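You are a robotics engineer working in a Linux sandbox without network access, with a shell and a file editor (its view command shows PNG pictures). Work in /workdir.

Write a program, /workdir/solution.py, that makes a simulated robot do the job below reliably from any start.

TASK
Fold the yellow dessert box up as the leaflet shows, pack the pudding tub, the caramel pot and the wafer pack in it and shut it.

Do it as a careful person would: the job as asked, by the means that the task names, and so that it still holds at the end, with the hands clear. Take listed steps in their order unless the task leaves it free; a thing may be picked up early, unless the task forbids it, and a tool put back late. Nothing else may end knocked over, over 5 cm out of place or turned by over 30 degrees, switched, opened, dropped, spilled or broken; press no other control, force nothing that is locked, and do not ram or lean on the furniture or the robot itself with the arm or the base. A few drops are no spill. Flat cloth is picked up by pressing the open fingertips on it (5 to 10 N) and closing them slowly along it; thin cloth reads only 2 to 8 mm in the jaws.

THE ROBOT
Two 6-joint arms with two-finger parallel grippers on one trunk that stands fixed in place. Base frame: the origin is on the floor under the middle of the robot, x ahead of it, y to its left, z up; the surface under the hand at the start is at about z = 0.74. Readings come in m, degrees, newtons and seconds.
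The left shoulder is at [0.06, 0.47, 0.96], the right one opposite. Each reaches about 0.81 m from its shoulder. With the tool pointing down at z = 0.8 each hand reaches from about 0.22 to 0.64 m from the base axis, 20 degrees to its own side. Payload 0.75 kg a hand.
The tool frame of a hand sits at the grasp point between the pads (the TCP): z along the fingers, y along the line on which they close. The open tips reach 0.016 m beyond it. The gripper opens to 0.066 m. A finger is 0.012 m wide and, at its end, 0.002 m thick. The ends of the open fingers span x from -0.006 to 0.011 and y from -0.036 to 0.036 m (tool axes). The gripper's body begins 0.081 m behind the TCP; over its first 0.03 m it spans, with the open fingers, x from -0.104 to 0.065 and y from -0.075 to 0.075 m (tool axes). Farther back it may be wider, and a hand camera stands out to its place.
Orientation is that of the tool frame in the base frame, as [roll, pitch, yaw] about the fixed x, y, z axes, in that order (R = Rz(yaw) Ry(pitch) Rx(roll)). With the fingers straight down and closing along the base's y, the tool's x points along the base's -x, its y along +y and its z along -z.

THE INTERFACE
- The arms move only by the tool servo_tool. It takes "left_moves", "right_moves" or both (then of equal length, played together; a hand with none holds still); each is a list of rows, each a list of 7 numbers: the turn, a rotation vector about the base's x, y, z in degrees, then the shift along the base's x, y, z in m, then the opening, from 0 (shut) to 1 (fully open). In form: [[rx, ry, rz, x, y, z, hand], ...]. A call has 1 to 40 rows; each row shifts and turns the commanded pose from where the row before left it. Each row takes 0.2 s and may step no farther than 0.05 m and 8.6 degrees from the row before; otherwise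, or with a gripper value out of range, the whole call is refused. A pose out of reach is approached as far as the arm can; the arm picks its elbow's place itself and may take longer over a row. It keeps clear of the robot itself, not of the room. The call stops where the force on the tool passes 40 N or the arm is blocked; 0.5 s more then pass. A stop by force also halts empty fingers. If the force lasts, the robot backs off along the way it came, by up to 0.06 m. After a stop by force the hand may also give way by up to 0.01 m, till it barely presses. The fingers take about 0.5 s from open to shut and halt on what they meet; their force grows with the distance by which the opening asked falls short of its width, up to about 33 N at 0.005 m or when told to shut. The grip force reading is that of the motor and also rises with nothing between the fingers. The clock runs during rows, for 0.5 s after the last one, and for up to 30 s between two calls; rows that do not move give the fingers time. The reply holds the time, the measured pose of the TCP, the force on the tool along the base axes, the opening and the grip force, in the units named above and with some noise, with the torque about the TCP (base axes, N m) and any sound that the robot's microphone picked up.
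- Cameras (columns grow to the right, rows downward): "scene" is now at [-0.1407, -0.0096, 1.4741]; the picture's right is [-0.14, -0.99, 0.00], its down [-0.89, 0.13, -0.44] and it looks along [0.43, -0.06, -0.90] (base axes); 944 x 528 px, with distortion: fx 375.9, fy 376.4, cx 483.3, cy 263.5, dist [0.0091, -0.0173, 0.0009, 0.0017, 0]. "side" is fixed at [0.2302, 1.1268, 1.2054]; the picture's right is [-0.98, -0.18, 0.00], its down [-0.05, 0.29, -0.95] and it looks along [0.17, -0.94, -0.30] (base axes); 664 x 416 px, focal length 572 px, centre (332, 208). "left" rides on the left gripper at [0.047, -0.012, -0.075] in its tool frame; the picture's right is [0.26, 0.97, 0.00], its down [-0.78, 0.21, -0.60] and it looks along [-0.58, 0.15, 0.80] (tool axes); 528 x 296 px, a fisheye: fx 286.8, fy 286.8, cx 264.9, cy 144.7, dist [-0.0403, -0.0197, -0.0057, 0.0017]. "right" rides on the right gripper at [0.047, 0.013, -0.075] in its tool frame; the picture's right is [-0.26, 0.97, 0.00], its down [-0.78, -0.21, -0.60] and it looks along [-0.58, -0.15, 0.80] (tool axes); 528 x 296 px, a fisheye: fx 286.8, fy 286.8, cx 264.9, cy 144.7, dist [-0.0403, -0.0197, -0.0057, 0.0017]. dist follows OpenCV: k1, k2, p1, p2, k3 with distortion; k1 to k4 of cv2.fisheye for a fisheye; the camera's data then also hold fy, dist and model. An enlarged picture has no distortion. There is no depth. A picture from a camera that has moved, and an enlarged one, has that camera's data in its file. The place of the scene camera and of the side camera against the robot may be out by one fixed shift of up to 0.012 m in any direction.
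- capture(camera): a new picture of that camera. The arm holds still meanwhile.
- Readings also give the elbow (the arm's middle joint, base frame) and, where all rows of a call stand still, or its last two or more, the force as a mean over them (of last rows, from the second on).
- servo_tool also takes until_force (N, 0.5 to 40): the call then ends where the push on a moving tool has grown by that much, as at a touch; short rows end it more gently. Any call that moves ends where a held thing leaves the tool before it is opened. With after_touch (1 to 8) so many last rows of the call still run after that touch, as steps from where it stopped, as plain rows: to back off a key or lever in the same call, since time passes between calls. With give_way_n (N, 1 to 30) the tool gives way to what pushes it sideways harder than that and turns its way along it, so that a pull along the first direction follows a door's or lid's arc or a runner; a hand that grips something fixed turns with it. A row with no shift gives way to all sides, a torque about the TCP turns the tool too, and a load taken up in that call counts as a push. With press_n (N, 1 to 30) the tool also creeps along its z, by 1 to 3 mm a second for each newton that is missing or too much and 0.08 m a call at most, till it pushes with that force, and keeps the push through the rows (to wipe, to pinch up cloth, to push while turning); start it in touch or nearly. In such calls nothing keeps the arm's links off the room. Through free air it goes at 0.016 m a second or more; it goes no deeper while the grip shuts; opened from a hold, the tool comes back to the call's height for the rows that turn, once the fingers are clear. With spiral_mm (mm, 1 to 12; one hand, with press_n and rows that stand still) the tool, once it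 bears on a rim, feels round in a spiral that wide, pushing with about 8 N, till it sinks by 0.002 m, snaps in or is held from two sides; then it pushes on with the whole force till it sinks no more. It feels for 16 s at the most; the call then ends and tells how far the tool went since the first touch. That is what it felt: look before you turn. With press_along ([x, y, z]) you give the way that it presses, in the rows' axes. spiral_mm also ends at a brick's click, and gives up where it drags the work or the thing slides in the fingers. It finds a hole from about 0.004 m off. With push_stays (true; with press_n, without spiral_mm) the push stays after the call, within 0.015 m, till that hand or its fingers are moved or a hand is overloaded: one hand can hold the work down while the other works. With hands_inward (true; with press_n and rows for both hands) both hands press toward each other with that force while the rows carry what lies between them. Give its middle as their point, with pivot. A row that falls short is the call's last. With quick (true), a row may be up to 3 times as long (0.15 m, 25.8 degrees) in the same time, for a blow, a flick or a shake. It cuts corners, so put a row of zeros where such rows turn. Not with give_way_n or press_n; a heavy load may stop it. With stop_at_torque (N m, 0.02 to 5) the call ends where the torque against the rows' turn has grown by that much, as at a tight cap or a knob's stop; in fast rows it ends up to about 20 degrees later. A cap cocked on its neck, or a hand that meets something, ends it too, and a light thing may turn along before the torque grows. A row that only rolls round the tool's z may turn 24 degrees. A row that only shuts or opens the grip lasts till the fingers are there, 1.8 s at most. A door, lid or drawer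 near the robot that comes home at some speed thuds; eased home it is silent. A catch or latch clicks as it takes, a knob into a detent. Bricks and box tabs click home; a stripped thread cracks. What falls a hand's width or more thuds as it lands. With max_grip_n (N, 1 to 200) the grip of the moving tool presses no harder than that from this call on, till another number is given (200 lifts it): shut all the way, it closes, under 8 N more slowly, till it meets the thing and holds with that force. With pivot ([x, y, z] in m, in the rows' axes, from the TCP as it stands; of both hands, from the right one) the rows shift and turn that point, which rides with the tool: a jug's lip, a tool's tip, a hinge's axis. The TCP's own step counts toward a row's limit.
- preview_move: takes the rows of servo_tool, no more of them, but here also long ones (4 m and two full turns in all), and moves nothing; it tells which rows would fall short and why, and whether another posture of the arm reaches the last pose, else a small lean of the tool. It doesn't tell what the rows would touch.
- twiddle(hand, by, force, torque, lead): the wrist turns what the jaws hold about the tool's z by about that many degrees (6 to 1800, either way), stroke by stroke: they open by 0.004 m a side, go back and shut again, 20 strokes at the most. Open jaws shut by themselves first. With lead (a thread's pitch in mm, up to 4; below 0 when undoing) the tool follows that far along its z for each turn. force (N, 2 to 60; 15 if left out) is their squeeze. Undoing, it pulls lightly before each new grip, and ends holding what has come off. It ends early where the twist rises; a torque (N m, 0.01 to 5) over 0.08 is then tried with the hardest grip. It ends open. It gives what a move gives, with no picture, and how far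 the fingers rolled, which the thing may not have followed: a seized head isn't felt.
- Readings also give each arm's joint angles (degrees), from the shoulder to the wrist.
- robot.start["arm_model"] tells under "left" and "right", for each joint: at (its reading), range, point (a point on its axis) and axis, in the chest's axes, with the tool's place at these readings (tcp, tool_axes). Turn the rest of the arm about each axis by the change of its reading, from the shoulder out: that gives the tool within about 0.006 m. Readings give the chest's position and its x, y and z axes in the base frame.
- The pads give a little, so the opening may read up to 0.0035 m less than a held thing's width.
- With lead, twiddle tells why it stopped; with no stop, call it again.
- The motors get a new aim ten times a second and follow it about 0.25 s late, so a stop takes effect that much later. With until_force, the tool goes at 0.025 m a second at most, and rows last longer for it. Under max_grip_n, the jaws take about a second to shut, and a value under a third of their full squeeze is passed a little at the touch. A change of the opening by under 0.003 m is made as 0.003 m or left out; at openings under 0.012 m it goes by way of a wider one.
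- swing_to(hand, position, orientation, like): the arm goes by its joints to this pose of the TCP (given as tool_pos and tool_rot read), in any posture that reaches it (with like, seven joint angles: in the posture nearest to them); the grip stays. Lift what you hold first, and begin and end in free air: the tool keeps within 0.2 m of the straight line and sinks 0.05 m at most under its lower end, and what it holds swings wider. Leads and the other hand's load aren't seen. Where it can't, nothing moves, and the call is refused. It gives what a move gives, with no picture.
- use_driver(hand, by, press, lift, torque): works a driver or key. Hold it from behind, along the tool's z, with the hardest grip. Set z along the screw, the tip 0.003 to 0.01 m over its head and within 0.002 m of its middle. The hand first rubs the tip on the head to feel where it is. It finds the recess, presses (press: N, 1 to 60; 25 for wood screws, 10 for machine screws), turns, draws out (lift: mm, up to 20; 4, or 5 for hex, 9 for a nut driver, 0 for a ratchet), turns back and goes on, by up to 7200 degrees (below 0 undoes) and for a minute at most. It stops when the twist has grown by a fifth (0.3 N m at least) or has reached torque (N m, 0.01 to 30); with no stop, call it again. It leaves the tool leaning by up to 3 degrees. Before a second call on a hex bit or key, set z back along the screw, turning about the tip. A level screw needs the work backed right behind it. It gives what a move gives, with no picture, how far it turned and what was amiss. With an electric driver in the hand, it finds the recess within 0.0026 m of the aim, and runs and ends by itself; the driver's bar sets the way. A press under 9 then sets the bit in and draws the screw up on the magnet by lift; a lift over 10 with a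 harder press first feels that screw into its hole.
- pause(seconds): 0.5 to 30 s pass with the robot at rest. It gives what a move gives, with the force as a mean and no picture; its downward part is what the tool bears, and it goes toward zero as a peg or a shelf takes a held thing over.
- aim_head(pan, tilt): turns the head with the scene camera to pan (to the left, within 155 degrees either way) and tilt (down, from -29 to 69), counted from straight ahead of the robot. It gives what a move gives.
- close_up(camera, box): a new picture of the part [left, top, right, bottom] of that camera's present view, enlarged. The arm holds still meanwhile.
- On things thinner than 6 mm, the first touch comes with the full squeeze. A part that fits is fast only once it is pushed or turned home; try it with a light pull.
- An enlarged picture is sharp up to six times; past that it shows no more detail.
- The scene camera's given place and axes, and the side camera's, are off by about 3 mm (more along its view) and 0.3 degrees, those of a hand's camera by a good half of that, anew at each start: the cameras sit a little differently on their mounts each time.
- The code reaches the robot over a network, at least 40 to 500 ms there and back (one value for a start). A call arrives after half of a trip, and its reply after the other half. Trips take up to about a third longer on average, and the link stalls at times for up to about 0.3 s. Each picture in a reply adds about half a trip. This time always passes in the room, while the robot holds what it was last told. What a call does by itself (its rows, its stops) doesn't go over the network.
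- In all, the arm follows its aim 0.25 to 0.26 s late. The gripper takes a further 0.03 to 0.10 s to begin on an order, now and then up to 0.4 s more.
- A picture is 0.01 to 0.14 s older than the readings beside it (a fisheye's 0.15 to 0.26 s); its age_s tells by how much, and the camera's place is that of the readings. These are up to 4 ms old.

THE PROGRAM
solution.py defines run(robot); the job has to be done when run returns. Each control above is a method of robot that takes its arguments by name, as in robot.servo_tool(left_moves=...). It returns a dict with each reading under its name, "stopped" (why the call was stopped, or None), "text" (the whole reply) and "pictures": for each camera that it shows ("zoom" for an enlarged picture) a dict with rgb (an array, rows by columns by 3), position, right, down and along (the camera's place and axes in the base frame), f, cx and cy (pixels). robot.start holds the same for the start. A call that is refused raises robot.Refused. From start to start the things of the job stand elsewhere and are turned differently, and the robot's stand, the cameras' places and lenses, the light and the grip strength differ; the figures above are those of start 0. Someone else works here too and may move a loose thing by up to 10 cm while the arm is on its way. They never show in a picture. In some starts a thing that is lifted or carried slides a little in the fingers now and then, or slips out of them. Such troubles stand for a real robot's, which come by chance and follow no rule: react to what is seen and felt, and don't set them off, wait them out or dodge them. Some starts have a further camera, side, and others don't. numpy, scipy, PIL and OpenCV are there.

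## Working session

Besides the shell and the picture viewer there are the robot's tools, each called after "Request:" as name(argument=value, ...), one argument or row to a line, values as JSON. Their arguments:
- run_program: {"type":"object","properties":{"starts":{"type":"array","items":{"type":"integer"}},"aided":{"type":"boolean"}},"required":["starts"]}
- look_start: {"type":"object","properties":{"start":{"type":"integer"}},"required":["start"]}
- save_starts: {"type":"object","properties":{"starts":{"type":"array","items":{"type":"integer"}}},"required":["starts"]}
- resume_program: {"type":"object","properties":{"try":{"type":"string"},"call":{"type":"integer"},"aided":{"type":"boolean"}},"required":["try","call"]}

Start 0 reads:
time: 0.0
left_tool_pos: [0.3416, 0.2411, 0.9838]
left_tool_rot: [179.2, -0.9, 179.9]
left_contact_force: [-0.9, -1.1, -0.3]
left_ft_torque: [0.02, -0.04, 0.03]
left_opening: 0.066
left_grip_force: 0.0
left_joint angles: [39.1, 3.2, 0.0, 100.9, 0.0, 77.2, 38.9]
left_elbow: [0.1189, 0.422, 1.2562]
right_tool_pos: [0.3402, -0.0904, 1.0099]
right_tool_rot: [-179.0, -0.8, -179.6]
right_contact_force: [0.4, 0.2, -0.9]
right_ft_torque: [0.02, -0.03, -0.01]
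right_opening: 0.066
right_grip_force: 0.0
right_joint angles: [53.5, 24.0, 0.0, 66.1, 0.1, 91.3, 53.1]
right_elbow: [0.165, -0.3281, 1.21]
chest position: [-0.0, -0.0001, 0.9601]
chest axes: [[1.0, 0.0, 0.0], [0.0, 1.0, 0.0], [0.0, 0.0, 1.0]]
head pan, tilt: [-8.2, 64.1]
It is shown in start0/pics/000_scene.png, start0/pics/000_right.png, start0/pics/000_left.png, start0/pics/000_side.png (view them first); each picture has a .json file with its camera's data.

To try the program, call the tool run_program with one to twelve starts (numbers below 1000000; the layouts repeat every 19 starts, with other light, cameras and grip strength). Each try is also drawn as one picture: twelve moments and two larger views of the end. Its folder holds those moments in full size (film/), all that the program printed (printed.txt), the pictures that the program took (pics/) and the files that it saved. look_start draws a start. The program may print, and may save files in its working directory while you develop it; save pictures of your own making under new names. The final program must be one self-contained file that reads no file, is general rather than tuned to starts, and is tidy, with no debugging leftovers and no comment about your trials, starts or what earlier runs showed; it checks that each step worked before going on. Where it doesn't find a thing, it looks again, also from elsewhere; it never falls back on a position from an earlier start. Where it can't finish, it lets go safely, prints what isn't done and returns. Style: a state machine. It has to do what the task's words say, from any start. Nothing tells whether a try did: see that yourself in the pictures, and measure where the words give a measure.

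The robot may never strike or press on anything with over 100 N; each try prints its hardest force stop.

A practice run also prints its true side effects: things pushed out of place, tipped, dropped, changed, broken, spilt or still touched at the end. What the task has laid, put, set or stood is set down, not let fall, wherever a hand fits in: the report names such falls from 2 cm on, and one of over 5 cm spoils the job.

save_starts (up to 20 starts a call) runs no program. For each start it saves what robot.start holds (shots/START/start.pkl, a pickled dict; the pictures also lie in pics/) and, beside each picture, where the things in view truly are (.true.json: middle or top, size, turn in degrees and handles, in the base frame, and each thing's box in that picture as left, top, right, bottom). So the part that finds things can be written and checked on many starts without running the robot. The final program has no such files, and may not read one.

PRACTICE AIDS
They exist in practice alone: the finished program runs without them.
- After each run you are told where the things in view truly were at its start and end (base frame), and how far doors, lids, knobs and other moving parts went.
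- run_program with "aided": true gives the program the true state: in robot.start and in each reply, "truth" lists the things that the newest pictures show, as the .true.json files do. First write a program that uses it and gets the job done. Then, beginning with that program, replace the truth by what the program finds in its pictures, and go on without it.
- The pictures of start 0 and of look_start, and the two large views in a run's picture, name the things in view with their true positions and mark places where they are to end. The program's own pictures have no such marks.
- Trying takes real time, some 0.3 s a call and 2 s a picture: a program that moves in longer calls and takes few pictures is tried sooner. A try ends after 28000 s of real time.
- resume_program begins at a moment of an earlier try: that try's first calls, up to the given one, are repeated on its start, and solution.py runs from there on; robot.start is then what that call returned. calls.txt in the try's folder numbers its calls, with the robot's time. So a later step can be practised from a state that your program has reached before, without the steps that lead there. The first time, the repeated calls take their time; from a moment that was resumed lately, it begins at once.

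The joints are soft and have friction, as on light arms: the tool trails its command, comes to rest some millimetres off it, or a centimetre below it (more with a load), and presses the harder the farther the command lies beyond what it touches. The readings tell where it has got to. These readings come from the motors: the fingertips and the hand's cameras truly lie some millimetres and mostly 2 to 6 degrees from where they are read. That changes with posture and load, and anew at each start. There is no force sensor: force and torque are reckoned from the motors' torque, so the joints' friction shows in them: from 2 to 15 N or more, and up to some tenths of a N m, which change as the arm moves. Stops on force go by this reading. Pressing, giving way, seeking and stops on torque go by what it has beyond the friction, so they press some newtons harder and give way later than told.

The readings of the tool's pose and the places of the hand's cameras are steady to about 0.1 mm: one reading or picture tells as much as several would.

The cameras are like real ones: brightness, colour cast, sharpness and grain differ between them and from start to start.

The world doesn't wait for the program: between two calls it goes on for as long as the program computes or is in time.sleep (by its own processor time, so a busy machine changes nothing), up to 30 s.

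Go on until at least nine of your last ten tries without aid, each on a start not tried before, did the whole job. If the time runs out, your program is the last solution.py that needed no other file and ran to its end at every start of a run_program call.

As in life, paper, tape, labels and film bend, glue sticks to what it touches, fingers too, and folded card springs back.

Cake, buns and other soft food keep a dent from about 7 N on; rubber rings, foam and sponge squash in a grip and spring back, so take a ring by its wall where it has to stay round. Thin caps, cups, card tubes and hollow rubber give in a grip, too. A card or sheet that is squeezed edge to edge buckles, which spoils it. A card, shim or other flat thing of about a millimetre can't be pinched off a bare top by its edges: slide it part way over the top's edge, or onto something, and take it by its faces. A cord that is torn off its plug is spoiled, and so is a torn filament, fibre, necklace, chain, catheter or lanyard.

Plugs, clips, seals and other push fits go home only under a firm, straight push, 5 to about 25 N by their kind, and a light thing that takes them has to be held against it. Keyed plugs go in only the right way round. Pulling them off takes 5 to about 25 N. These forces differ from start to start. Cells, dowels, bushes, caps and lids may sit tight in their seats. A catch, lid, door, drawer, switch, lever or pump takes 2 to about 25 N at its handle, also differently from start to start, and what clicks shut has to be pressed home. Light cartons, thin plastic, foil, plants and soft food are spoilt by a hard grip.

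```bash
cd /workdir; ls -laR . | head -50; cat start0/pics/*.json; nproc; free -g; python3 -V; pip list 2>/dev/null
```

```text
.:
total 16
drwxr-xr-x  4 agent agent 4096 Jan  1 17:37 .
drwxr-xr-x 22 root  root  4096 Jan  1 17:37 ..
drwxr-xr-x  2 agent agent 4096 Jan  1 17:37 pics
drwxr-xr-x  3 agent agent 4096 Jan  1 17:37 start0

./pics:
total 8
drwxr-xr-x 2 agent agent 4096 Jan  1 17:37 .
drwxr-xr-x 4 agent agent 4096 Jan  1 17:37 ..

./start0:
total 12
drwxr-xr-x 3 agent agent 4096 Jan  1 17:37 .
drwxr-xr-x 4 agent agent 4096 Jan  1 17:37 ..
drwxr-xr-x 2 agent agent 4096 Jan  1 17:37 pics

./start0/pics:
total 1376
drwxr-xr-x 2 agent agent   4096 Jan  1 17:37 .
drwxr-xr-x 3 agent agent   4096 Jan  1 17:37 ..
-rw-r--r-- 1 agent agent    273 Jan  1  1970 000_left.json
-rw-r--r-- 1 agent agent 221653 Jan  1  1970 000_left.png
-rw-r--r-- 1 agent agent    278 Jan  1  1970 000_right.json
-rw-r--r-- 1 agent agent 224590 Jan  1  1970 000_right.png
-rw-r--r-- 1 agent agent    278 Jan  1  1970 000_scene.json
-rw-r--r-- 1 agent agent 578273 Jan  1  1970 000_scene.png
-rw-r--r-- 1 agent agent    199 Jan  1  1970 000_side.json
-rw-r--r-- 1 agent agent 351531 Jan  1  1970 000_side.png
{"position": [0.2956, 0.2273, 1.0604], "right": [-0.2518, 0.9676, 0.0188], "down": [0.7869, 0.1934, 0.5861], "along": [0.5635, 0.1625, -0.81], "f": 286.8, "cx": 264.9, "cy": 144.7, "fy": 286.8, "dist": [-0.0403, -0.0197, -0.0057, 0.0017], "model": "fisheye", "age_s": 0.25}{"position": [0.2956, -0.0761, 1.0858], "right": [0.2503, 0.968, -0.0191], "down": [0.7856, -0.1915, 0.5884], "along": [0.5658, -0.1623, -0.8083], "f": 286.8, "cx": 264.9, "cy": 144.7, "fy": 286.8, "dist": [-0.0403, -0.0197, -0.0057, 0.0017], "model": "fisheye", "age_s": 0.209}{"position": [-0.1407, -0.0096, 1.4741], "right": [-0.1427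, -0.9898, 0.0], "down": [-0.8905, 0.1284, -0.4365], "along": [0.432, -0.0623, -0.8997], "f": 375.9, "cx": 483.3, "cy": 263.5, "fy": 376.4, "dist": [0.0091, -0.0173, 0.0009, 0.0017, 0], "model": "radial", "age_s": 0.087}{"position": [0.2302, 1.1268, 1.2054], "right": [-0.9845, -0.1756, 0.0], "down": [-0.0526, 0.2948, -0.9541], "along": [0.1676, -0.9393, -0.2995], "f": 571.5, "cx": 332.0, "cy": 208.0, "age_s": 0.085}2
               total        used        free      shared  buff/cache   available
Mem:               3           0           3           0           0           3
Swap:              0           0           0
Python 3.13.15
```

View /workdir/start0/pics/000_scene.png

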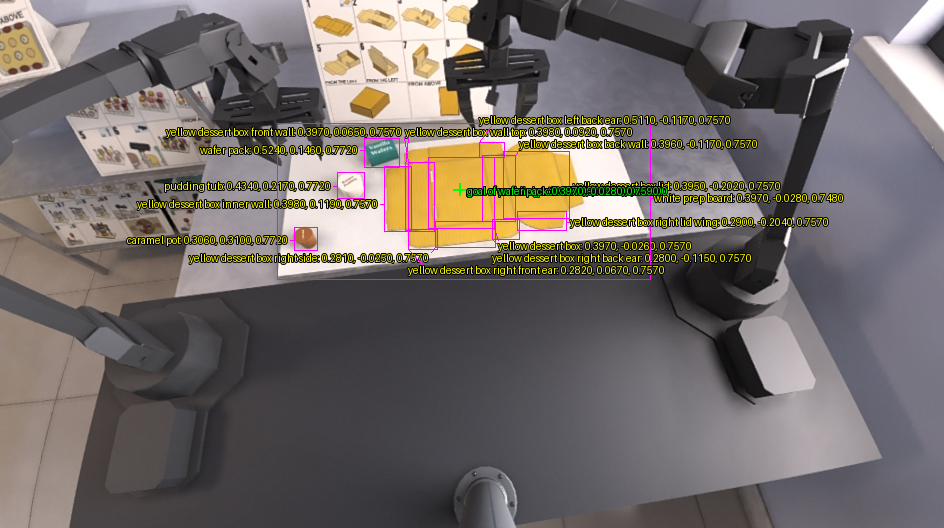

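View /workdir/start0/pics/000_right.png

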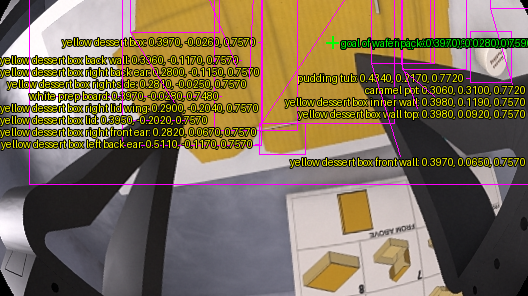

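View /workdir/start0/pics/000_left.png

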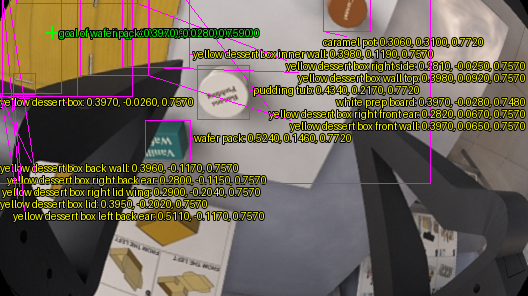

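View /workdir/start0/pics/000_side.png

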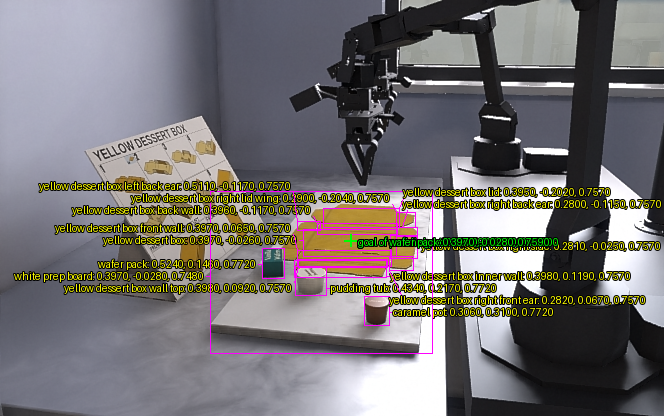

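Request:
save_starts(
  starts=[0,1,2,3,4,5,6,7,8,9,10,11,12,13,14,15,16,17,18],
)

```text
shots/0: start.pkl, pics/000_scene.true.json, pics/000_right.true.json, pics/000_left.true.json, pics/000_side.true.json
shots/1: start.pkl, pics/000_scene.true.json, pics/000_right.true.json, pics/000_left.true.json, pics/000_side.true.json
shots/2: start.pkl, pics/000_scene.true.json, pics/000_right.true.json, pics/000_left.true.json, pics/000_side.true.json
shots/3: start.pkl, pics/000_scene.true.json, pics/000_right.true.json, pics/000_left.true.json, pics/000_side.true.json
shots/4: start.pkl, pics/000_scene.true.json, pics/000_right.true.json, pics/000_left.true.json, pics/000_side.true.json
shots/5: start.pkl, pics/000_scene.true.json, pics/000_right.true.json, pics/000_left.true.json, pics/000_side.true.json
shots/6: start.pkl, pics/000_scene.true.json, pics/000_right.true.json, pics/000_left.true.json, pics/000_side.true.json
shots/7: start.pkl, pics/000_scene.true.json, pics/000_right.true.json, pics/000_left.true.json, pics/000_side.true.json
shots/8: start.pkl, pics/000_scene.true.json, pics/000_right.true.json, pics/000_left.true.json, pics/000_side.true.json
shots/9: start.pkl, pics/000_scene.true.json, pics/000_right.true.json, pics/000_left.true.json, pics/000_side.true.json
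shots/10: start.pkl, pics/000_scene.true.json, pics/000_right.true.json, pics/000_left.true.json, pics/000_side.true.json
shots/11: start.pkl, pics/000_scene.true.json, pics/000_right.true.json, pics/000_left.true.json, pics/000_side.true.json
shots/12: start.pkl, pics/000_scene.true.json, pics/000_right.true.json, pics/000_left.true.json, pics/000_side.true.json
shots/13: start.pkl, pics/000_scene.true.json, pics/000_right.true.json, pics/000_left.true.json, pics/000_side.true.json
shots/14: start.pkl, pics/000_scene.true.json, pics/000_right.true.json, pics/000_left.true.json, pics/000_side.true.json
shots/15: start.pkl, pics/000_scene.true.json, pics/000_right.true.json, pics/000_left.true.json, pics/000_side.true.json
shots/16: start.pkl, pics/000_scene.true.json, pics/000_right.true.json, pics/000_left.true.json, pics/000_side.true.json
shots/17: start.pkl, pics/000_scene.true.json, pics/000_right.true.json, pics/000_left.true.json, pics/000_side.true.json
shots/18: start.pkl, pics/000_scene.true.json, pics/000_right.true.json, pics/000_left.true.json, pics/000_side.true.json
```

```bash
cd /workdir; ls -R shots | head -40; cat shots/0/pics/*scene.true.json; python3 -c "
import numpy, scipy, cv2, PIL; print(numpy.__version__, scipy.__version__, cv2.__version__, PIL.__version__)
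import importlib
for m in ['matplotlib','mujoco','sklearn','skimage','numba']:
    try: importlib.import_module(m); print(m,'ok')
    except Exception as e: print(m,'no')"
```

```text
shots:
0
1
10
11
12
13
14
15
16
17
18
2
3
4
5
6
7
8
9

shots/0:
pics
start.pkl

shots/0/pics:
000_left.json
000_left.png
000_left.true.json
000_right.json
000_right.png
000_right.true.json
000_scene.json
000_scene.png
000_scene.true.json
000_side.json
000_side.png
000_side.true.json

shots/1:
{"time_s": 0.0, "things": [{"name": "yellow dessert box", "centre": [0.397, -0.026, 0.757], "size": [0.183, 0.133, 0.003], "yaw": 180.0, "tilt": 0, "foot_top_z": [0.756, 0.759], "box": [428, 157, 494, 228]}, {"name": "pudding tub", "centre": [0.434, 0.217, 0.772], "size": [0.054, 0.054, 0.033], "yaw": -55.0, "tilt": 0, "foot_top_z": [0.756, 0.789], "box": [337, 172, 364, 198]}, {"name": "yellow dessert box inside", "top": [0.397, -0.028, 0.759], "size": [0.156, 0.096], "yaw": 180.0}, {"name": "caramel pot", "centre": [0.306, 0.31, 0.772], "size": [0.04, 0.04, 0.033], "yaw": 4.0, "tilt": 0, "foot_top_z": [0.756, 0.789], "box": [294, 227, 317, 250]}, {"name": "wafer pack", "centre": [0.524, 0.146, 0.772], "size": [0.07, 0.04, 0.032], "yaw": -74.0, "tilt": 0, "foot_top_z": [0.756, 0.788], "box": [364, 138, 399, 167]}, {"name": "yellow dessert box back wall", "centre": [0.396, -0.117, 0.757], "moves": "turns", "axis": [-1.0, 0.01, 0.0], "pivot": [0.396, -0.093, 0.757], "now": -0.0, "shut_open": [90.0, 0.0], "box": [482, 155, 515, 221]}, {"name": "yellow dessert box right back ear", "centre": [0.28, -0.115, 0.757], "handles": [[0.284, -0.136, 0.757]], "moves": "turns", "axis": [-1.0, 0.01, 0.0], "pivot": [0.28, -0.088, 0.757], "now": 0.0, "shut_open": [90.0, 0.0], "box": [492, 219, 519, 239]}, {"name": "yellow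 dessert box inner wall", "centre": [0.398, 0.119, 0.757], "handles": [[0.398, 0.135, 0.757]], "moves": "turns", "axis": [1.0, -0.01, 0.0], "pivot": [0.398, 0.095, 0.757], "now": 0.0, "shut_open": [90.0, 0.0], "box": [384, 166, 408, 231]}, {"name": "yellow dessert box right side", "centre": [0.281, -0.025, 0.757], "moves": "turns", "axis": [0.01, 1.0, 0.0], "pivot": [0.305, -0.025, 0.757], "now": 0.0, "shut_open": [90.0, 0.0], "box": [435, 221, 495, 247]}, {"name": "yellow dessert box wall top", "centre": [0.398, 0.092, 0.757], "moves": "turns", "axis": [1.0, -0.01, 0.0], "pivot": [0.398, 0.089, 0.757], "now": -0.0, "shut_open": [90.0, 0.0], "box": [405, 166, 411, 230]}, {"name": "white prep board", "centre": [0.397, -0.028, 0.748], "size": [0.8, 0.33, 0.016], "yaw": -90.0, "tilt": 0, "foot_top_z": [0.74, 0.756], "box": [277, 123, 650, 279]}, {"name": "yellow dessert box right lid wing", "centre": [0.29, -0.204, 0.757], "handles": [[0.276, -0.215, 0.757]], "moves": "turns", "axis": [0.01, 1.0, 0.0], "pivot": [0.308, -0.202, 0.757], "now": 0.0, "shut_open": [90.0, 0.0], "box": [517, 211, 566, 230]}, {"name": "yellow dessert box lid", "centre": [0.395, -0.202, 0.757], "moves": "turns", "axis": [-1.0, 0.01, 0.0], "pivot": [0.396, -0.141, 0.757], "now": 0.0, "shut_open": [90.0, 0.0], "box": [503, 151, 569, 218]}, {"name": "yellow dessert box right front ear", "centre": [0.282, 0.067, 0.757], "handles": [[0.286, 0.09, 0.757]], "moves": "turns", "axis": [1.0, -0.01, 0.0], "pivot": [0.281, 0.038, 0.757], "now": -0.0, "shut_open": [90.0, 0.0], "box": [408, 229, 437, 249]}, {"name": "yellow dessert box front wall", "centre": [0.397, 0.065, 0.757], "moves": "turns", "axis": [1.0, -0.01, 0.0], "pivot": [0.397, 0.041, 0.757], "now": -0.0, "shut_open": [90.0, 0.0], "box": [408, 162,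 434, 231]}, {"name": "yellow dessert box left back ear", "centre": [0.511, -0.117, 0.757], "handles": [[0.501, -0.138, 0.757]], "moves": "turns", "axis": [-1.0, 0.01, 0.0], "pivot": [0.512, -0.09, 0.757], "now": 0.0, "shut_open": [90.0, 0.0], "box": [479, 142, 504, 157]}]}2.3.5 1.16.1 4.12.0 12.3.0
matplotlib no
mujoco ok
sklearn no
skimage no
numba no
```

```bash
cd /workdir; cat > /tmp/a.py <<'E'
import json,pickle,numpy as np
from PIL import Image
for s in range(19):
    T={}
    for c in ['scene','left','right','side']:
        try: d=json.load(open(f'shots/{s}/pics/000_{c}.true.json'))
        except: continue
        for t in d['things']: T[t['name']]=t
    st=pickle.load(open(f'shots/{s}/start.pkl','rb'))
    print(s,st['left_tool_pos'],st['right_tool_pos'],st['pictures']['scene']['position'],'side' in st['pictures'])
    for n in ['yellow dessert box','pudding tub','caramel pot','wafer pack','white prep board']:
        t=T.get(n)
        if t: print('   ',n,t['centre'],t['size'],t['yaw'])
    print('    other',[n for n in T if 'dessert' not in n and n not in ['pudding tub','caramel pot','wafer pack','white prep board']])
st=pickle.load(open(f'shots/0/start.pkl','rb'))
for k,v in st.items():
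    if k!='pictures': print(k,v)
print({k:(v if k!='rgb' else v.shape) for k,v in st['pictures']['left'].items()})
ims=[Image.open(f'shots/{s}/pics/000_scene.png') for s in range(19)]
print([i.size for i in ims])
W=Image.new('RGB',(472*4,264*5))
for i,im in enumerate(ims): W.paste(im.resize((472,264)),((i%4)*472,(i//4)*264))
W.save('/tmp/all.png')
E
python3 /tmp/a.py
```

```text
0 [0.3416, 0.2411, 0.9838] [0.3402, -0.0904, 1.0099] [-0.1407 -0.0096  1.4741] True
    yellow dessert box [0.397, -0.026, 0.757] [0.183, 0.133, 0.003] 180.0
    pudding tub [0.434, 0.217, 0.772] [0.054, 0.054, 0.033] -55.0
    caramel pot [0.306, 0.31, 0.772] [0.04, 0.04, 0.033] 4.0
    wafer pack [0.524, 0.146, 0.772] [0.07, 0.04, 0.032] -74.0
    white prep board [0.397, -0.028, 0.748] [0.8, 0.33, 0.016] -90.0
    other []
1 [0.3082, 0.1742, 1.0508] [0.2609, -0.1239, 1.0717] [-0.1266 -0.013   1.4888] True
    yellow dessert box [0.442, -0.135, 0.757] [0.183, 0.133, 0.003] 179.0
    pudding tub [0.34, 0.157, 0.772] [0.054, 0.054, 0.033] -145.0
    caramel pot [0.569, 0.185, 0.772] [0.04, 0.04, 0.033] -88.0
    wafer pack [0.444, 0.1, 0.772] [0.07, 0.04, 0.032] -139.0
    white prep board [0.442, -0.137, 0.748] [0.8, 0.33, 0.016] -91.0
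    other []
2 [0.3197, 0.1519, 1.061] [0.3244, -0.1385, 1.0479] [-0.1216 -0.0059  1.4941] True
    yellow dessert box [0.442, -0.164, 0.757] [0.183, 0.133, 0.003] 180.0
    pudding tub [0.337, 0.179, 0.772] [0.054, 0.054, 0.033] -54.0
    caramel pot [0.503, 0.067, 0.772] [0.04, 0.04, 0.033] -61.0
    wafer pack [0.466, 0.203, 0.772] [0.07, 0.04, 0.032] 122.0
    white prep board [0.442, -0.165, 0.748] [0.8, 0.33, 0.016] -90.0
    other []
3 [0.3808, 0.256, 1.0185] [0.3447, -0.0698, 0.9923] [-1.2750e-01 -1.0000e-04  1.4863e+00] True
    yellow dessert box [0.445, -0.038, 0.757] [0.183, 0.133, 0.003] -179.0
    pudding tub [0.307, 0.147, 0.772] [0.054, 0.054, 0.033] -135.0
    caramel pot [0.568, 0.239, 0.772] [0.04, 0.04, 0.033] 138.0
    wafer pack [0.409, 0.225, 0.772] [0.07, 0.04, 0.032] 167.0
    white prep board [0.445, -0.04, 0.748] [0.8, 0.33, 0.016] -89.0
    other []
4 [0.3082, 0.1752, 1.0744] [0.2724, -0.0965, 1.0726] [-0.1268  0.0343  1.4965] True
    yellow dessert box [0.437, -0.106, 0.757] [0.183, 0.133, 0.003] -179.0
    pudding tub [0.381, 0.14, 0.772] [0.054, 0.054, 0.033] 100.0
    caramel pot [0.467, 0.185, 0.772] [0.04, 0.04, 0.033] 122.0
    wafer pack [0.543, 0.254, 0.772] [0.07, 0.04, 0.032] -172.0
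    white prep board [0.437, -0.108, 0.748] [0.8, 0.33, 0.016] -89.0
    other []
5 [0.3442, 0.0785, 0.9828] [0.3051, -0.1788, 1.0906] [-0.1159  0.0109  1.5039] True
    yellow dessert box [0.395, -0.222, 0.757] [0.183, 0.133, 0.003] -180.0
    pudding tub [0.412, 0.211, 0.765] [0.054, 0.054, 0.033] 1.0
    caramel pot [0.408, 0.004, 0.772] [0.04, 0.04, 0.033] 91.0
    wafer pack [0.351, -0.005, 0.772] [0.07, 0.04, 0.032] -97.0
    white prep board [0.395, -0.224, 0.748] [0.8, 0.33, 0.016] -90.0
    other []
6 [0.4056, 0.3651, 1.0345] [0.3481, -0.049, 1.0212] [-0.1302  0.0318  1.4909] True
    yellow dessert box [0.497, -0.063, 0.757] [0.183, 0.133, 0.003] -180.0
    pudding tub [0.426, 0.154, 0.772] [0.054, 0.054, 0.033] -130.0
    caramel pot [0.588, 0.296, 0.772] [0.04, 0.04, 0.033] 57.0
    wafer pack [0.445, 0.28, 0.772] [0.07, 0.04, 0.032] -143.0
    white prep board [0.497, -0.064, 0.748] [0.8, 0.33, 0.016] -90.0
    other []
7 [0.3329, 0.1187, 0.9876] [0.324, -0.1401, 0.989] [-0.1297  0.0183  1.4863] True
    yellow dessert box [0.432, -0.17, 0.757] [0.183, 0.133, 0.003] -179.0
    pudding tub [0.285, 0.152, 0.772] [0.054, 0.054, 0.033] 169.0
    caramel pot [0.552, 0.053, 0.772] [0.04, 0.04, 0.033] -151.0
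    wafer pack [0.37, 0.185, 0.772] [0.07, 0.04, 0.032] -141.0
    white prep board [0.432, -0.171, 0.748] [0.8, 0.33, 0.016] -89.0
    other []
8 [0.319, 0.1531, 1.0514] [0.2801, -0.0673, 1.0506] [-0.1379 -0.009   1.4764] True
    yellow dessert box [0.44, -0.095, 0.757] [0.183, 0.133, 0.003] -180.0
    pudding tub [0.313, 0.216, 0.772] [0.054, 0.054, 0.033] -112.0
    caramel pot [0.404, 0.122, 0.772] [0.04, 0.04, 0.033] 0.0
    wafer pack [0.429, 0.258, 0.772] [0.07, 0.04, 0.032] -105.0
    white prep board [0.44, -0.097, 0.748] [0.8, 0.33, 0.016] -90.0
    other []
9 [0.3653, 0.2025, 1.0101] [0.2808, -0.0668, 1.0729] [-0.1333  0.0167  1.4821] True
    yellow dessert box [0.4, -0.078, 0.757] [0.183, 0.133, 0.003] 180.0
    pudding tub [0.28, 0.188, 0.772] [0.054, 0.054, 0.033] 103.0
    caramel pot [0.554, 0.21, 0.772] [0.04, 0.04, 0.033] -40.0
    wafer pack [0.472, 0.264, 0.772] [0.07, 0.04, 0.032] -11.0
    white prep board [0.4, -0.08, 0.748] [0.8, 0.33, 0.016] -90.0
    other []
10 [0.3158, 0.1598, 1.0238] [0.3597, -0.2123, 0.9999] [-0.1172 -0.0154  1.5028] True
    yellow dessert box [0.432, -0.169, 0.757] [0.183, 0.133, 0.003] -179.0
    pudding tub [0.414, 0.085, 0.772] [0.054, 0.054, 0.033] 38.0
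    caramel pot [0.585, 0.138, 0.772] [0.04, 0.04, 0.033] -140.0
    wafer pack [0.466, 0.186, 0.772] [0.07, 0.04, 0.032] 133.0
    white prep board [0.432, -0.171, 0.748] [0.8, 0.33, 0.016] -89.0
    other []
11 [0.323, 0.1441, 1.0077] [0.3367, -0.104, 1.0352] [-0.1225  0.0133  1.4941] True
    yellow dessert box [0.4, -0.128, 0.757] [0.183, 0.133, 0.003] -180.0
    pudding tub [0.362, 0.103, 0.772] [0.054, 0.054, 0.033] 132.0
    caramel pot [0.455, 0.245, 0.772] [0.04, 0.04, 0.033] 68.0
    wafer pack [0.348, 0.205, 0.772] [0.07, 0.04, 0.032] 177.0
    white prep board [0.4, -0.13, 0.748] [0.8, 0.33, 0.016] -90.0
    other []
12 [0.3188, 0.1541, 1.0623] [0.3169, -0.156, 1.0343] [-0.1293  0.0344  1.4933] True
    yellow dessert box [0.441, -0.172, 0.757] [0.183, 0.133, 0.003] -179.0
    pudding tub [0.348, 0.203, 0.772] [0.054, 0.054, 0.033] -140.0
    caramel pot [0.367, 0.082, 0.772] [0.04, 0.04, 0.033] -20.0
    wafer pack [0.286, 0.111, 0.772] [0.07, 0.04, 0.032] 85.0
    white prep board [0.441, -0.174, 0.748] [0.8, 0.33, 0.016] -89.0
    other []
13 [0.348, 0.0587, 1.0109] [0.4101, -0.3048, 0.9835] [-0.1339 -0.0262  1.4843] True
    yellow dessert box [0.45, -0.278, 0.757] [0.183, 0.133, 0.003] 180.0
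    pudding tub [0.402, 0.113, 0.772] [0.054, 0.054, 0.033] -178.0
    caramel pot [0.507, 0.073, 0.772] [0.04, 0.04, 0.033] -94.0
    wafer pack [0.548, 0.0, 0.772] [0.07, 0.04, 0.032] -50.0
    white prep board [0.45, -0.28, 0.748] [0.8, 0.33, 0.016] -90.0
    other []
14 [0.3404, 0.0925, 0.9968] [0.3188, -0.1503, 1.0427] [-0.1251  0.0225  1.4933] True
    yellow dessert box [0.387, -0.207, 0.757] [0.183, 0.133, 0.003] -178.0
    pudding tub [0.462, 0.164, 0.772] [0.054, 0.054, 0.033] -69.0
    caramel pot [0.346, 0.167, 0.772] [0.04, 0.04, 0.033] 179.0
    wafer pack [0.324, 0.101, 0.772] [0.07, 0.04, 0.032] -174.0
    white prep board [0.387, -0.209, 0.748] [0.8, 0.33, 0.016] -88.0
    other []
15 [0.3684, 0.311, 1.0757] [0.3503, -0.0008, 0.9579] [-0.1285  0.0246  1.4898] True
    yellow dessert box [0.443, 0.005, 0.757] [0.183, 0.133, 0.003] -180.0
    pudding tub [0.447, 0.232, 0.772] [0.054, 0.054, 0.033] 92.0
    caramel pot [0.326, 0.236, 0.772] [0.04, 0.04, 0.033] 46.0
    wafer pack [0.515, 0.339, 0.772] [0.07, 0.04, 0.032] 1.0
    white prep board [0.443, 0.004, 0.748] [0.8, 0.33, 0.016] -90.0
    other []
16 [0.3266, 0.1351, 0.9988] [0.3837, -0.1619, 0.9829] [-0.1345 -0.0062  1.4792] True
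    yellow dessert box [0.441, -0.11, 0.757] [0.183, 0.133, 0.003] 180.0
    pudding tub [0.354, 0.209, 0.772] [0.054, 0.054, 0.033] 73.0
    caramel pot [0.569, 0.117, 0.772] [0.04, 0.04, 0.033] -13.0
    wafer pack [0.552, 0.214, 0.772] [0.07, 0.04, 0.032] 165.0
    white prep board [0.441, -0.112, 0.748] [0.8, 0.33, 0.016] -90.0
    other []
17 [0.3412, 0.0893, 1.017] [0.4463, -0.3822, 1.0146] [-0.1195  0.0016  1.4969] True
    yellow dessert box [0.442, -0.246, 0.757] [0.183, 0.133, 0.003] 179.0
    pudding tub [0.315, -0.075, 0.772] [0.054, 0.054, 0.033] 85.0
    caramel pot [0.389, 0.128, 0.772] [0.04, 0.04, 0.033] 145.0
    wafer pack [0.468, 0.138, 0.772] [0.07, 0.04, 0.032] -125.0
    white prep board [0.442, -0.248, 0.748] [0.8, 0.33, 0.016] -91.0
    other []
18 [0.2653, 0.1172, 1.0718] [0.3118, -0.167, 1.0892] [-0.1344 -0.0216  1.4823] True
    yellow dessert box [0.493, -0.149, 0.757] [0.183, 0.133, 0.003] 179.0
    pudding tub [0.417, 0.075, 0.772] [0.054, 0.054, 0.033] 164.0
    caramel pot [0.411, 0.222, 0.772] [0.04, 0.04, 0.033] 12.0
    wafer pack [0.488, 0.105, 0.772] [0.07, 0.04, 0.032] 97.0
    white prep board [0.493, -0.15, 0.748] [0.8, 0.33, 0.016] -91.0
    other []
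stopped None
text time: 0.0
left_tool_pos: [0.3416, 0.2411, 0.9838]
left_tool_rot: [179.2, -0.9, 179.9]
left_contact_force: [-0.9, -1.1, -0.3]
left_ft_torque: [0.02, -0.04, 0.03]
left_opening: 0.066
left_grip_force: 0.0
left_joint angles: [39.1, 3.2, 0.0, 100.9, 0.0, 77.2, 38.9]
left_elbow: [0.1189, 0.422, 1.2562]
right_tool_pos: [0.3402, -0.0904, 1.0099]
right_tool_rot: [-179.0, -0.8, -179.6]
right_contact_force: [0.4, 0.2, -0.9]
right_ft_torque: [0.02, -0.03, -0.01]
right_opening: 0.066
right_grip_force: 0.0
right_joint angles: [53.5, 24.0, 0.0, 66.1, 0.1, 91.3, 53.1]
right_elbow: [0.165, -0.3281, 1.21]
chest position: [-0.0, -0.0001, 0.9601]
chest axes: [[1.0, 0.0, 0.0], [0.0, 1.0, 0.0], [0.0, 0.0, 1.0]]
head pan, tilt: [-8.2, 64.1]
time 0.0
left_tool_pos [0.3416, 0.2411, 0.9838]
left_tool_rot [179.2, -0.9, 179.9]
left_contact_force [-0.9, -1.1, -0.3]
left_ft_torque [0.02, -0.04, 0.03]
left_opening 0.066
left_grip_force 0.0
left_joint angles [39.1, 3.2, 0.0, 100.9, 0.0, 77.2, 38.9]
left_elbow [0.1189, 0.422, 1.2562]
right_tool_pos [0.3402, -0.0904, 1.0099]
right_tool_rot [-179.0, -0.8, -179.6]
right_contact_force [0.4, 0.2, -0.9]
right_ft_torque [0.02, -0.03, -0.01]
right_opening 0.066
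right_grip_force 0.0
right_joint angles [53.5, 24.0, 0.0, 66.1, 0.1, 91.3, 53.1]
right_elbow [0.165, -0.3281, 1.21]
chest position [-0.0, -0.0001, 0.9601]
chest axes [[1.0, 0.0, 0.0], [0.0, 1.0, 0.0], [0.0, 0.0, 1.0]]
head pan, tilt [-8.2, 64.1]
arm_model {'left': {'at': [39.12, 3.17, 0.0, 100.9, 0.01, 77.16, 38.92], 'range': [[-175.0, 175.0], [-104.0, 70.0], [0.0, 0.0], [2.0, 178.0], [-175.0, 175.0], [-105.0, 126.0], [-175.0, 175.0]], 'point': [[0.06, 0.47, -0.0481], [0.06, 0.47, 0.0], [0.06, 0.47, 0.0], [0.119, 0.422, 0.2963], [0.2695, 0.2996, 0.2476], [0.3447, 0.2384, 0.2233], [0.343, 0.2398, 0.1186]], 'axis': [[0.0, 0.0, -1.0], [0.631, 0.7758, 0.0], [0.0, 0.0, 0.0], [0.631, 0.7758, 0.0], [-0.7525, 0.612, 0.2431], [0.6309, 0.7758, -0.0002], [0.0169, -0.0134, 0.9998]], 'slides': [False, False, False, False, False, False, False], 'tcp': [0.3415, 0.2411, 0.0236], 'tool_axes': [[-0.9999, 0.0025, 0.0161], [0.0027, 0.9999, 0.0134], [-0.0161, 0.0134, -0.9998]]}, 'right': {'at': [53.54, 23.98, 0.0, 66.08, 0.06, 91.26, 53.1], 'range': [[-175.0, 175.0], [-104.0, 70.0], [0.0, 0.0], [2.0, 178.0], [-175.0, 175.0], [-105.0, 126.0], [-175.0, 175.0]], 'point': [[0.06, -0.47, -0.048], [0.06, -0.47, 0.0], [0.06, -0.47, 0.0], [0.1648, -0.3282, 0.2499], [0.2836, -0.1673, 0.2497], [0.343, -0.0869, 0.2496], [0.3415, -0.0887, 0.1449]], 'axis': [[0.0, 0.0, 1.0], [-0.8043, 0.5942, 0.0], [0.0, 0.0, 0.0], [-0.8043, 0.5942, 0.0], [0.5942, 0.8043, -0.001], [-0.8043, 0.5942, 0.001], [-0.0145, -0.0179, -0.9997]], 'slides': [False, False, False, False, False, False, False], 'tcp': [0.3402, -0.0904, 0.0499], 'tool_axes': [[-0.9999, -0.0069, 0.0138], [-0.0071, 0.9998, -0.0178], [-0.0137, -0.0179, -0.9997]]}}
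{'position': array([0.2956, 0.2273, 1.0604]), 'right': array([-0.2518,  0.9676,  0.0188]), 'down': array([0.7869, 0.1934, 0.5861]), 'along': array([ 0.5635,  0.1625, -0.81  ]), 'f': 286.8, 'cx': 264.9, 'cy': 144.7, 'fy': 286.8, 'dist': array([-0.0403, -0.0197, -0.0057,  0.0017]), 'model': 'fisheye', 'age_s': 0.25, 'rgb': (296, 528, 3)}
[(944, 528), (944, 528), (944, 528), (944, 528), (944, 528), (944, 528), (944, 528), (944, 528), (944, 528), (944, 528), (944, 528), (944, 528), (944, 528), (944, 528), (944, 528), (944, 528), (944, 528), (944, 528), (944, 528)]
```

View /tmp/all.png

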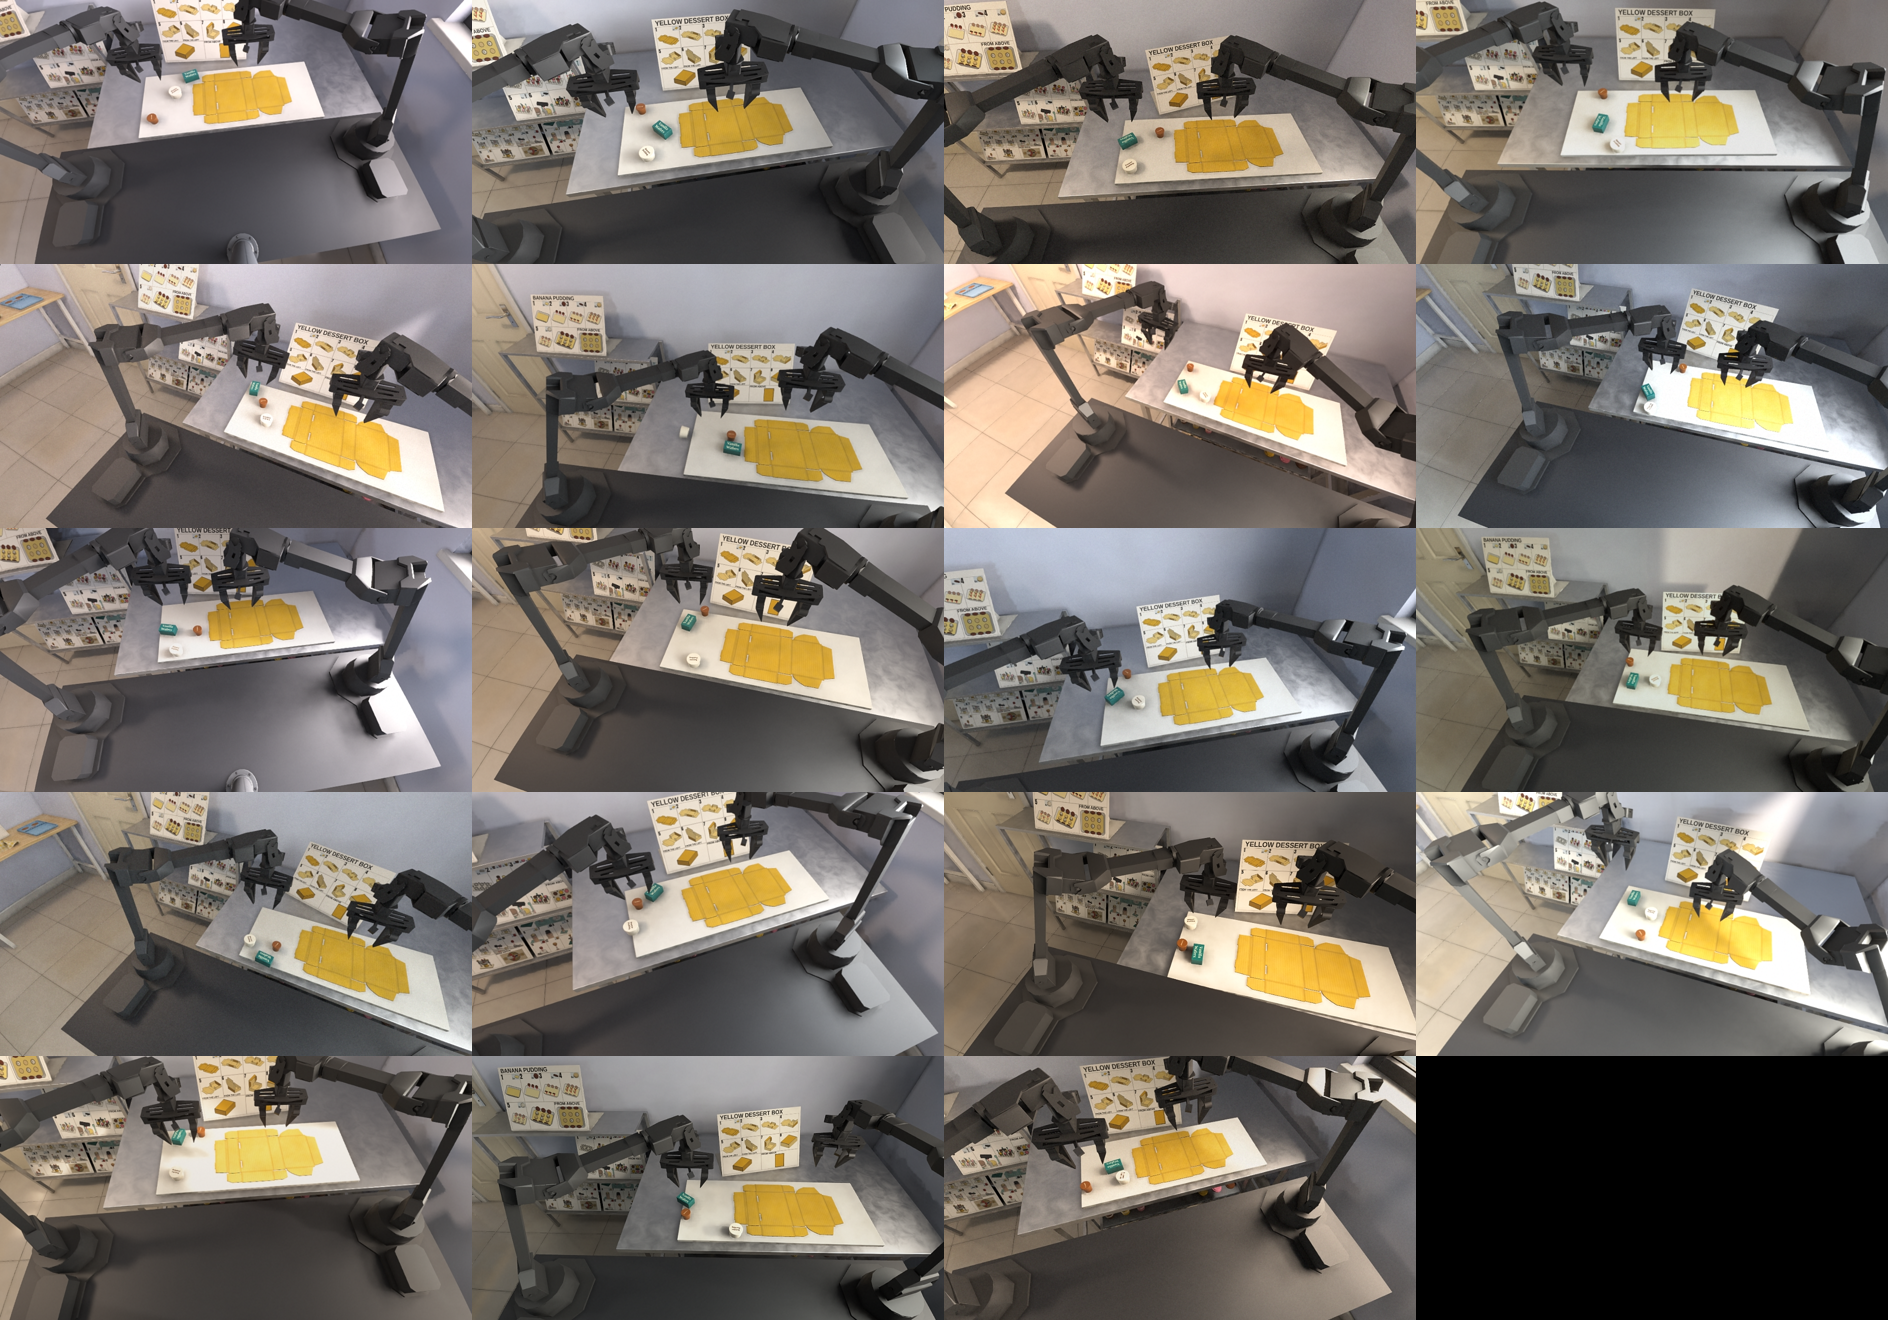

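```bash
cd /workdir; cat > solution.py <<'E'
import numpy as np, cv2
def proj(c,P):
    P=np.atleast_2d(P)-c['position']
    x=P@c['right']/(P@c['along']); y=P@c['down']/(P@c['along'])
    return np.c_[c['cx']+c['f']*x,c['cy']+c['f']*y]
def run(robot):
    r=robot.servo_tool(left_moves=[[0,0,0,-0.005,0.03,0.005,1]]*8,right_moves=[[0,0,0,-0.005,-0.04,0.005,1]]*8)
    print(r['text']); print(r['pictures'].keys())
    r=robot.aim_head(pan=-8,tilt=48)
    print(r['text'])
    r=robot.capture(camera='scene')
    c=r['pictures']['scene']
    u=proj(c,[0.68,0.0,0.88])[0]
    print(u)
    r=robot.close_up(camera='scene',box=[u[0]-130,u[1]-100,u[0]+130,u[1]+100])
    print(r['text'])
    for dx in (-50,50):
      for dy in (-35,35):
        r=robot.close_up(camera='scene',box=[u[0]+dx-60,u[1]+dy-45,u[0]+dx+60,u[1]+dy+45])
    u=proj(c,[0.4,-0.08,0.757])[0]
    r=robot.close_up(camera='scene',box=[u[0]-130,u[1]-75,u[0]+130,u[1]+75])
    print({k:(v if k!='rgb' else v.shape) for k,v in r['pictures']['zoom'].items()})
    for dx in (-55,55):
        r=robot.close_up(camera='scene',box=[u[0]+dx-70,u[1]-65,u[0]+dx+70,u[1]+65])
    r=robot.close_up(camera='side',box=[260,190,440,300])
    for t in r.get('truth',[]): print(t)
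E
```

```text
(no output)
```

Request:
run_program(
  starts=[0],
  aided=true,
)

```text
start 0: the program ran to its end; ended at 4 s after 12 calls; force stops 0; side effects: none; picture: runs/002_start0/film.png
truly, at the start (base frame, m): yellow dessert box middle [0.397, -0.026, 0.757], turned 180.0 degrees; pudding tub middle [0.434, 0.217, 0.772], turned -55.0 degrees; yellow dessert box inside top [0.397, -0.028, 0.759], turned 180.0 degrees; caramel pot middle [0.306, 0.31, 0.772], turned 4.0 degrees; wafer pack middle [0.524, 0.146, 0.772], turned -74.0 degrees; yellow dessert box back wall middle [0.396, -0.117, 0.757], turned to -0.0 degrees (shut 90.0, open 0.0); yellow dessert box right back ear middle [0.28, -0.115, 0.757], turned to 0.0 degrees (shut 90.0, open 0.0); yellow dessert box inner wall middle [0.398, 0.119, 0.757], turned to 0.0 degrees (shut 90.0, open 0.0); yellow dessert box right side middle [0.281, -0.025, 0.757], turned to 0.0 degrees (shut 90.0, open 0.0); yellow dessert box wall top middle [0.398, 0.092, 0.757], turned to -0.0 degrees (shut 90.0, open 0.0); white prep board middle [0.397, -0.028, 0.748], turned -90.0 degrees; yellow dessert box right lid wing middle [0.29, -0.204, 0.757], turned to 0.0 degrees (shut 90.0, open 0.0); yellow dessert box lid middle [0.395, -0.202, 0.757], turned to 0.0 degrees (shut 90.0, open 0.0); yellow dessert box right front ear middle [0.282, 0.067, 0.757], turned to -0.0 degrees (shut 90.0, open 0.0); yellow dessert box front wall middle [0.397, 0.065, 0.757], turned to -0.0 degrees (shut 90.0, open 0.0); yellow dessert box left back ear middle [0.511, -0.117, 0.757], turned to 0.0 degrees (shut 90.0, open 0.0)
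truly, at the end (base frame, m): yellow dessert box middle [0.397, -0.026, 0.757], turned 180.0 degrees; pudding tub middle [0.434, 0.217, 0.772], turned -55.0 degrees; yellow dessert box inside top [0.397, -0.028, 0.759], turned 180.0 degrees; caramel pot middle [0.306, 0.31, 0.772], turned 4.0 degrees; wafer pack middle [0.524, 0.146, 0.772], turned -74.0 degrees; yellow dessert box lid flap middle [0.394, -0.283, 0.757], turned to 0.0 degrees (shut 90.0, open 0.0); yellow dessert box right lid wing middle [0.29, -0.204, 0.757], turned to 0.0 degrees (shut 90.0, open 0.0); yellow dessert box lid middle [0.395, -0.202, 0.757], turned to 0.0 degrees (shut 90.0, open 0.0); yellow dessert box left lid wing middle [0.5, -0.206, 0.757], turned to 0.0 degrees (shut 90.0, open 0.0); yellow dessert box right back ear middle [0.28, -0.115, 0.757], turned to 0.0 degrees (shut 90.0, open 0.0); yellow dessert box back wall middle [0.396, -0.117, 0.757], turned to -0.0 degrees (shut 90.0, open 0.0)
truly, parts that move: yellow dessert box back wall turns from 90 (shut) to 0 (open) degrees: -0 at the start, -0 to -0 on the way, -0 at the end; yellow dessert box right back ear turns from 90 (shut) to 0 (open) degrees: 0 at the start, 0 to 0 on the way, 0 at the end; yellow dessert box inner wall turns from 90 (shut) to 0 (open) degrees: 0 at the start, 0 to 0 on the way, 0 at the end; yellow dessert box right side turns from 90 (shut) to 0 (open) degrees: 0 at the start, 0 to 0 on the way, 0 at the end; yellow dessert box wall top turns from 90 (shut) to 0 (open) degrees: -0 at the start, -0 to -0 on the way, -0 at the end; yellow dessert box right lid wing turns from 90 (shut) to 0 (open) degrees: 0 at the start, 0 to 0 on the way, 0 at the end; yellow dessert box lid turns from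 90 (shut) to 0 (open) degrees: 0 at the start, 0 to 0 on the way, 0 at the end; yellow dessert box right front ear turns from 90 (shut) to 0 (open) degrees: -0 at the start, -0 to -0 on the way, -0 at the end
2, 0.2, 90.1, 14.1]
right_elbow: [0.013, -0.482, 1.2621]
chest position: [-0.0, -0.0001, 0.9601]
chest axes: [[1.0, 0.0, 0.0], [0.0, 1.0, 0.0], [0.0, 0.0, 1.0]]
head pan, tilt: [-8.0, 48.0]
[436.56880577 196.30771233]
2.61 times; it has an f, cx and cy of its own
{'position': array([-0.121 , -0.012 ,  1.4959]), 'right': array([-0.1384, -0.9904,  0.    ]), 'down': array([-0.7362,  0.1029, -0.6689]), 'along': array([ 0.6625, -0.0926, -0.7433]), 'f': 1313.4, 'cx': 479.6, 'cy': 110.8, 'age_s': 0.095, 'rgb': (523, 944, 3)}
{'name': 'yellow dessert box', 'centre': [0.397, -0.026, 0.757], 'size': [0.183, 0.133, 0.003], 'yaw': 180.0, 'tilt': 0, 'foot_top_z': [0.756, 0.759]}
{'name': 'pudding tub', 'centre': [0.434, 0.217, 0.772], 'size': [0.054, 0.054, 0.033], 'yaw': -55.0, 'tilt': 0, 'foot_top_z': [0.756, 0.789]}
{'name': 'yellow dessert box inside', 'top': [0.397, -0.028, 0.759], 'size': [0.156, 0.096], 'yaw': 180.0}
{'name': 'caramel pot', 'centre': [0.306, 0.31, 0.772], 'size': [0.04, 0.04, 0.033], 'yaw': 4.0, 'tilt': 0, 'foot_top_z': [0.756, 0.789]}
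{'name': 'wafer pack', 'centre': [0.524, 0.146, 0.772], 'size': [0.07, 0.04, 0.032], 'yaw': -74.0, 'tilt': 0, 'foot_top_z': [0.756, 0.788]}
{'name': 'yellow dessert box lid flap', 'centre': [0.394, -0.283, 0.757], 'handles': [[0.394, -0.296, 0.757]], 'moves': 'turns', 'axis': [-1.0, 0.01, 0.0], 'pivot': [0.395, -0.264, 0.757], 'now': 0.0, 'shut_open': [90.0, 0.0]}
{'name': 'yellow dessert box right lid wing', 'centre': [0.29, -0.204, 0.757], 'handles': [[0.276, -0.215, 0.757]], 'moves': 'turns', 'axis': [0.01, 1.0, 0.0], 'pivot': [0.308, -0.202, 0.757], 'now': 0.0, 'shut_open': [90.0, 0.0]}
{'name': 'yellow dessert box lid', 'centre': [0.395, -0.202, 0.757], 'moves': 'turns', 'axis': [-1.0, 0.01, 0.0], 'pivot': [0.396, -0.141, 0.757], 'now': 0.0, 'shut_open': [90.0, 0.0]}
{'name': 'yellow dessert box left lid wing', 'centre': [0.5, -0.206, 0.757], 'handles': [[0.514, -0.217, 0.757]], 'moves': 'turns', 'axis': [-0.01, -1.0, 0.0], 'pivot': [0.482, -0.203, 0.757], 'now': 0.0, 'shut_open': [90.0, 0.0]}
{'name': 'yellow dessert box right back ear', 'centre': [0.28, -0.115, 0.757], 'handles': [[0.284, -0.136, 0.757]], 'moves': 'turns', 'axis': [-1.0, 0.01, 0.0], 'pivot': [0.28, -0.088, 0.757], 'now': 0.0, 'shut_open': [90.0, 0.0]}
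{'name': 'yellow dessert box back wall', 'centre': [0.396, -0.117, 0.757], 'moves': 'turns', 'axis': [-1.0, 0.01, 0.0], 'pivot': [0.396, -0.093, 0.757], 'now': -0.0, 'shut_open': [90.0, 0.0]}
```

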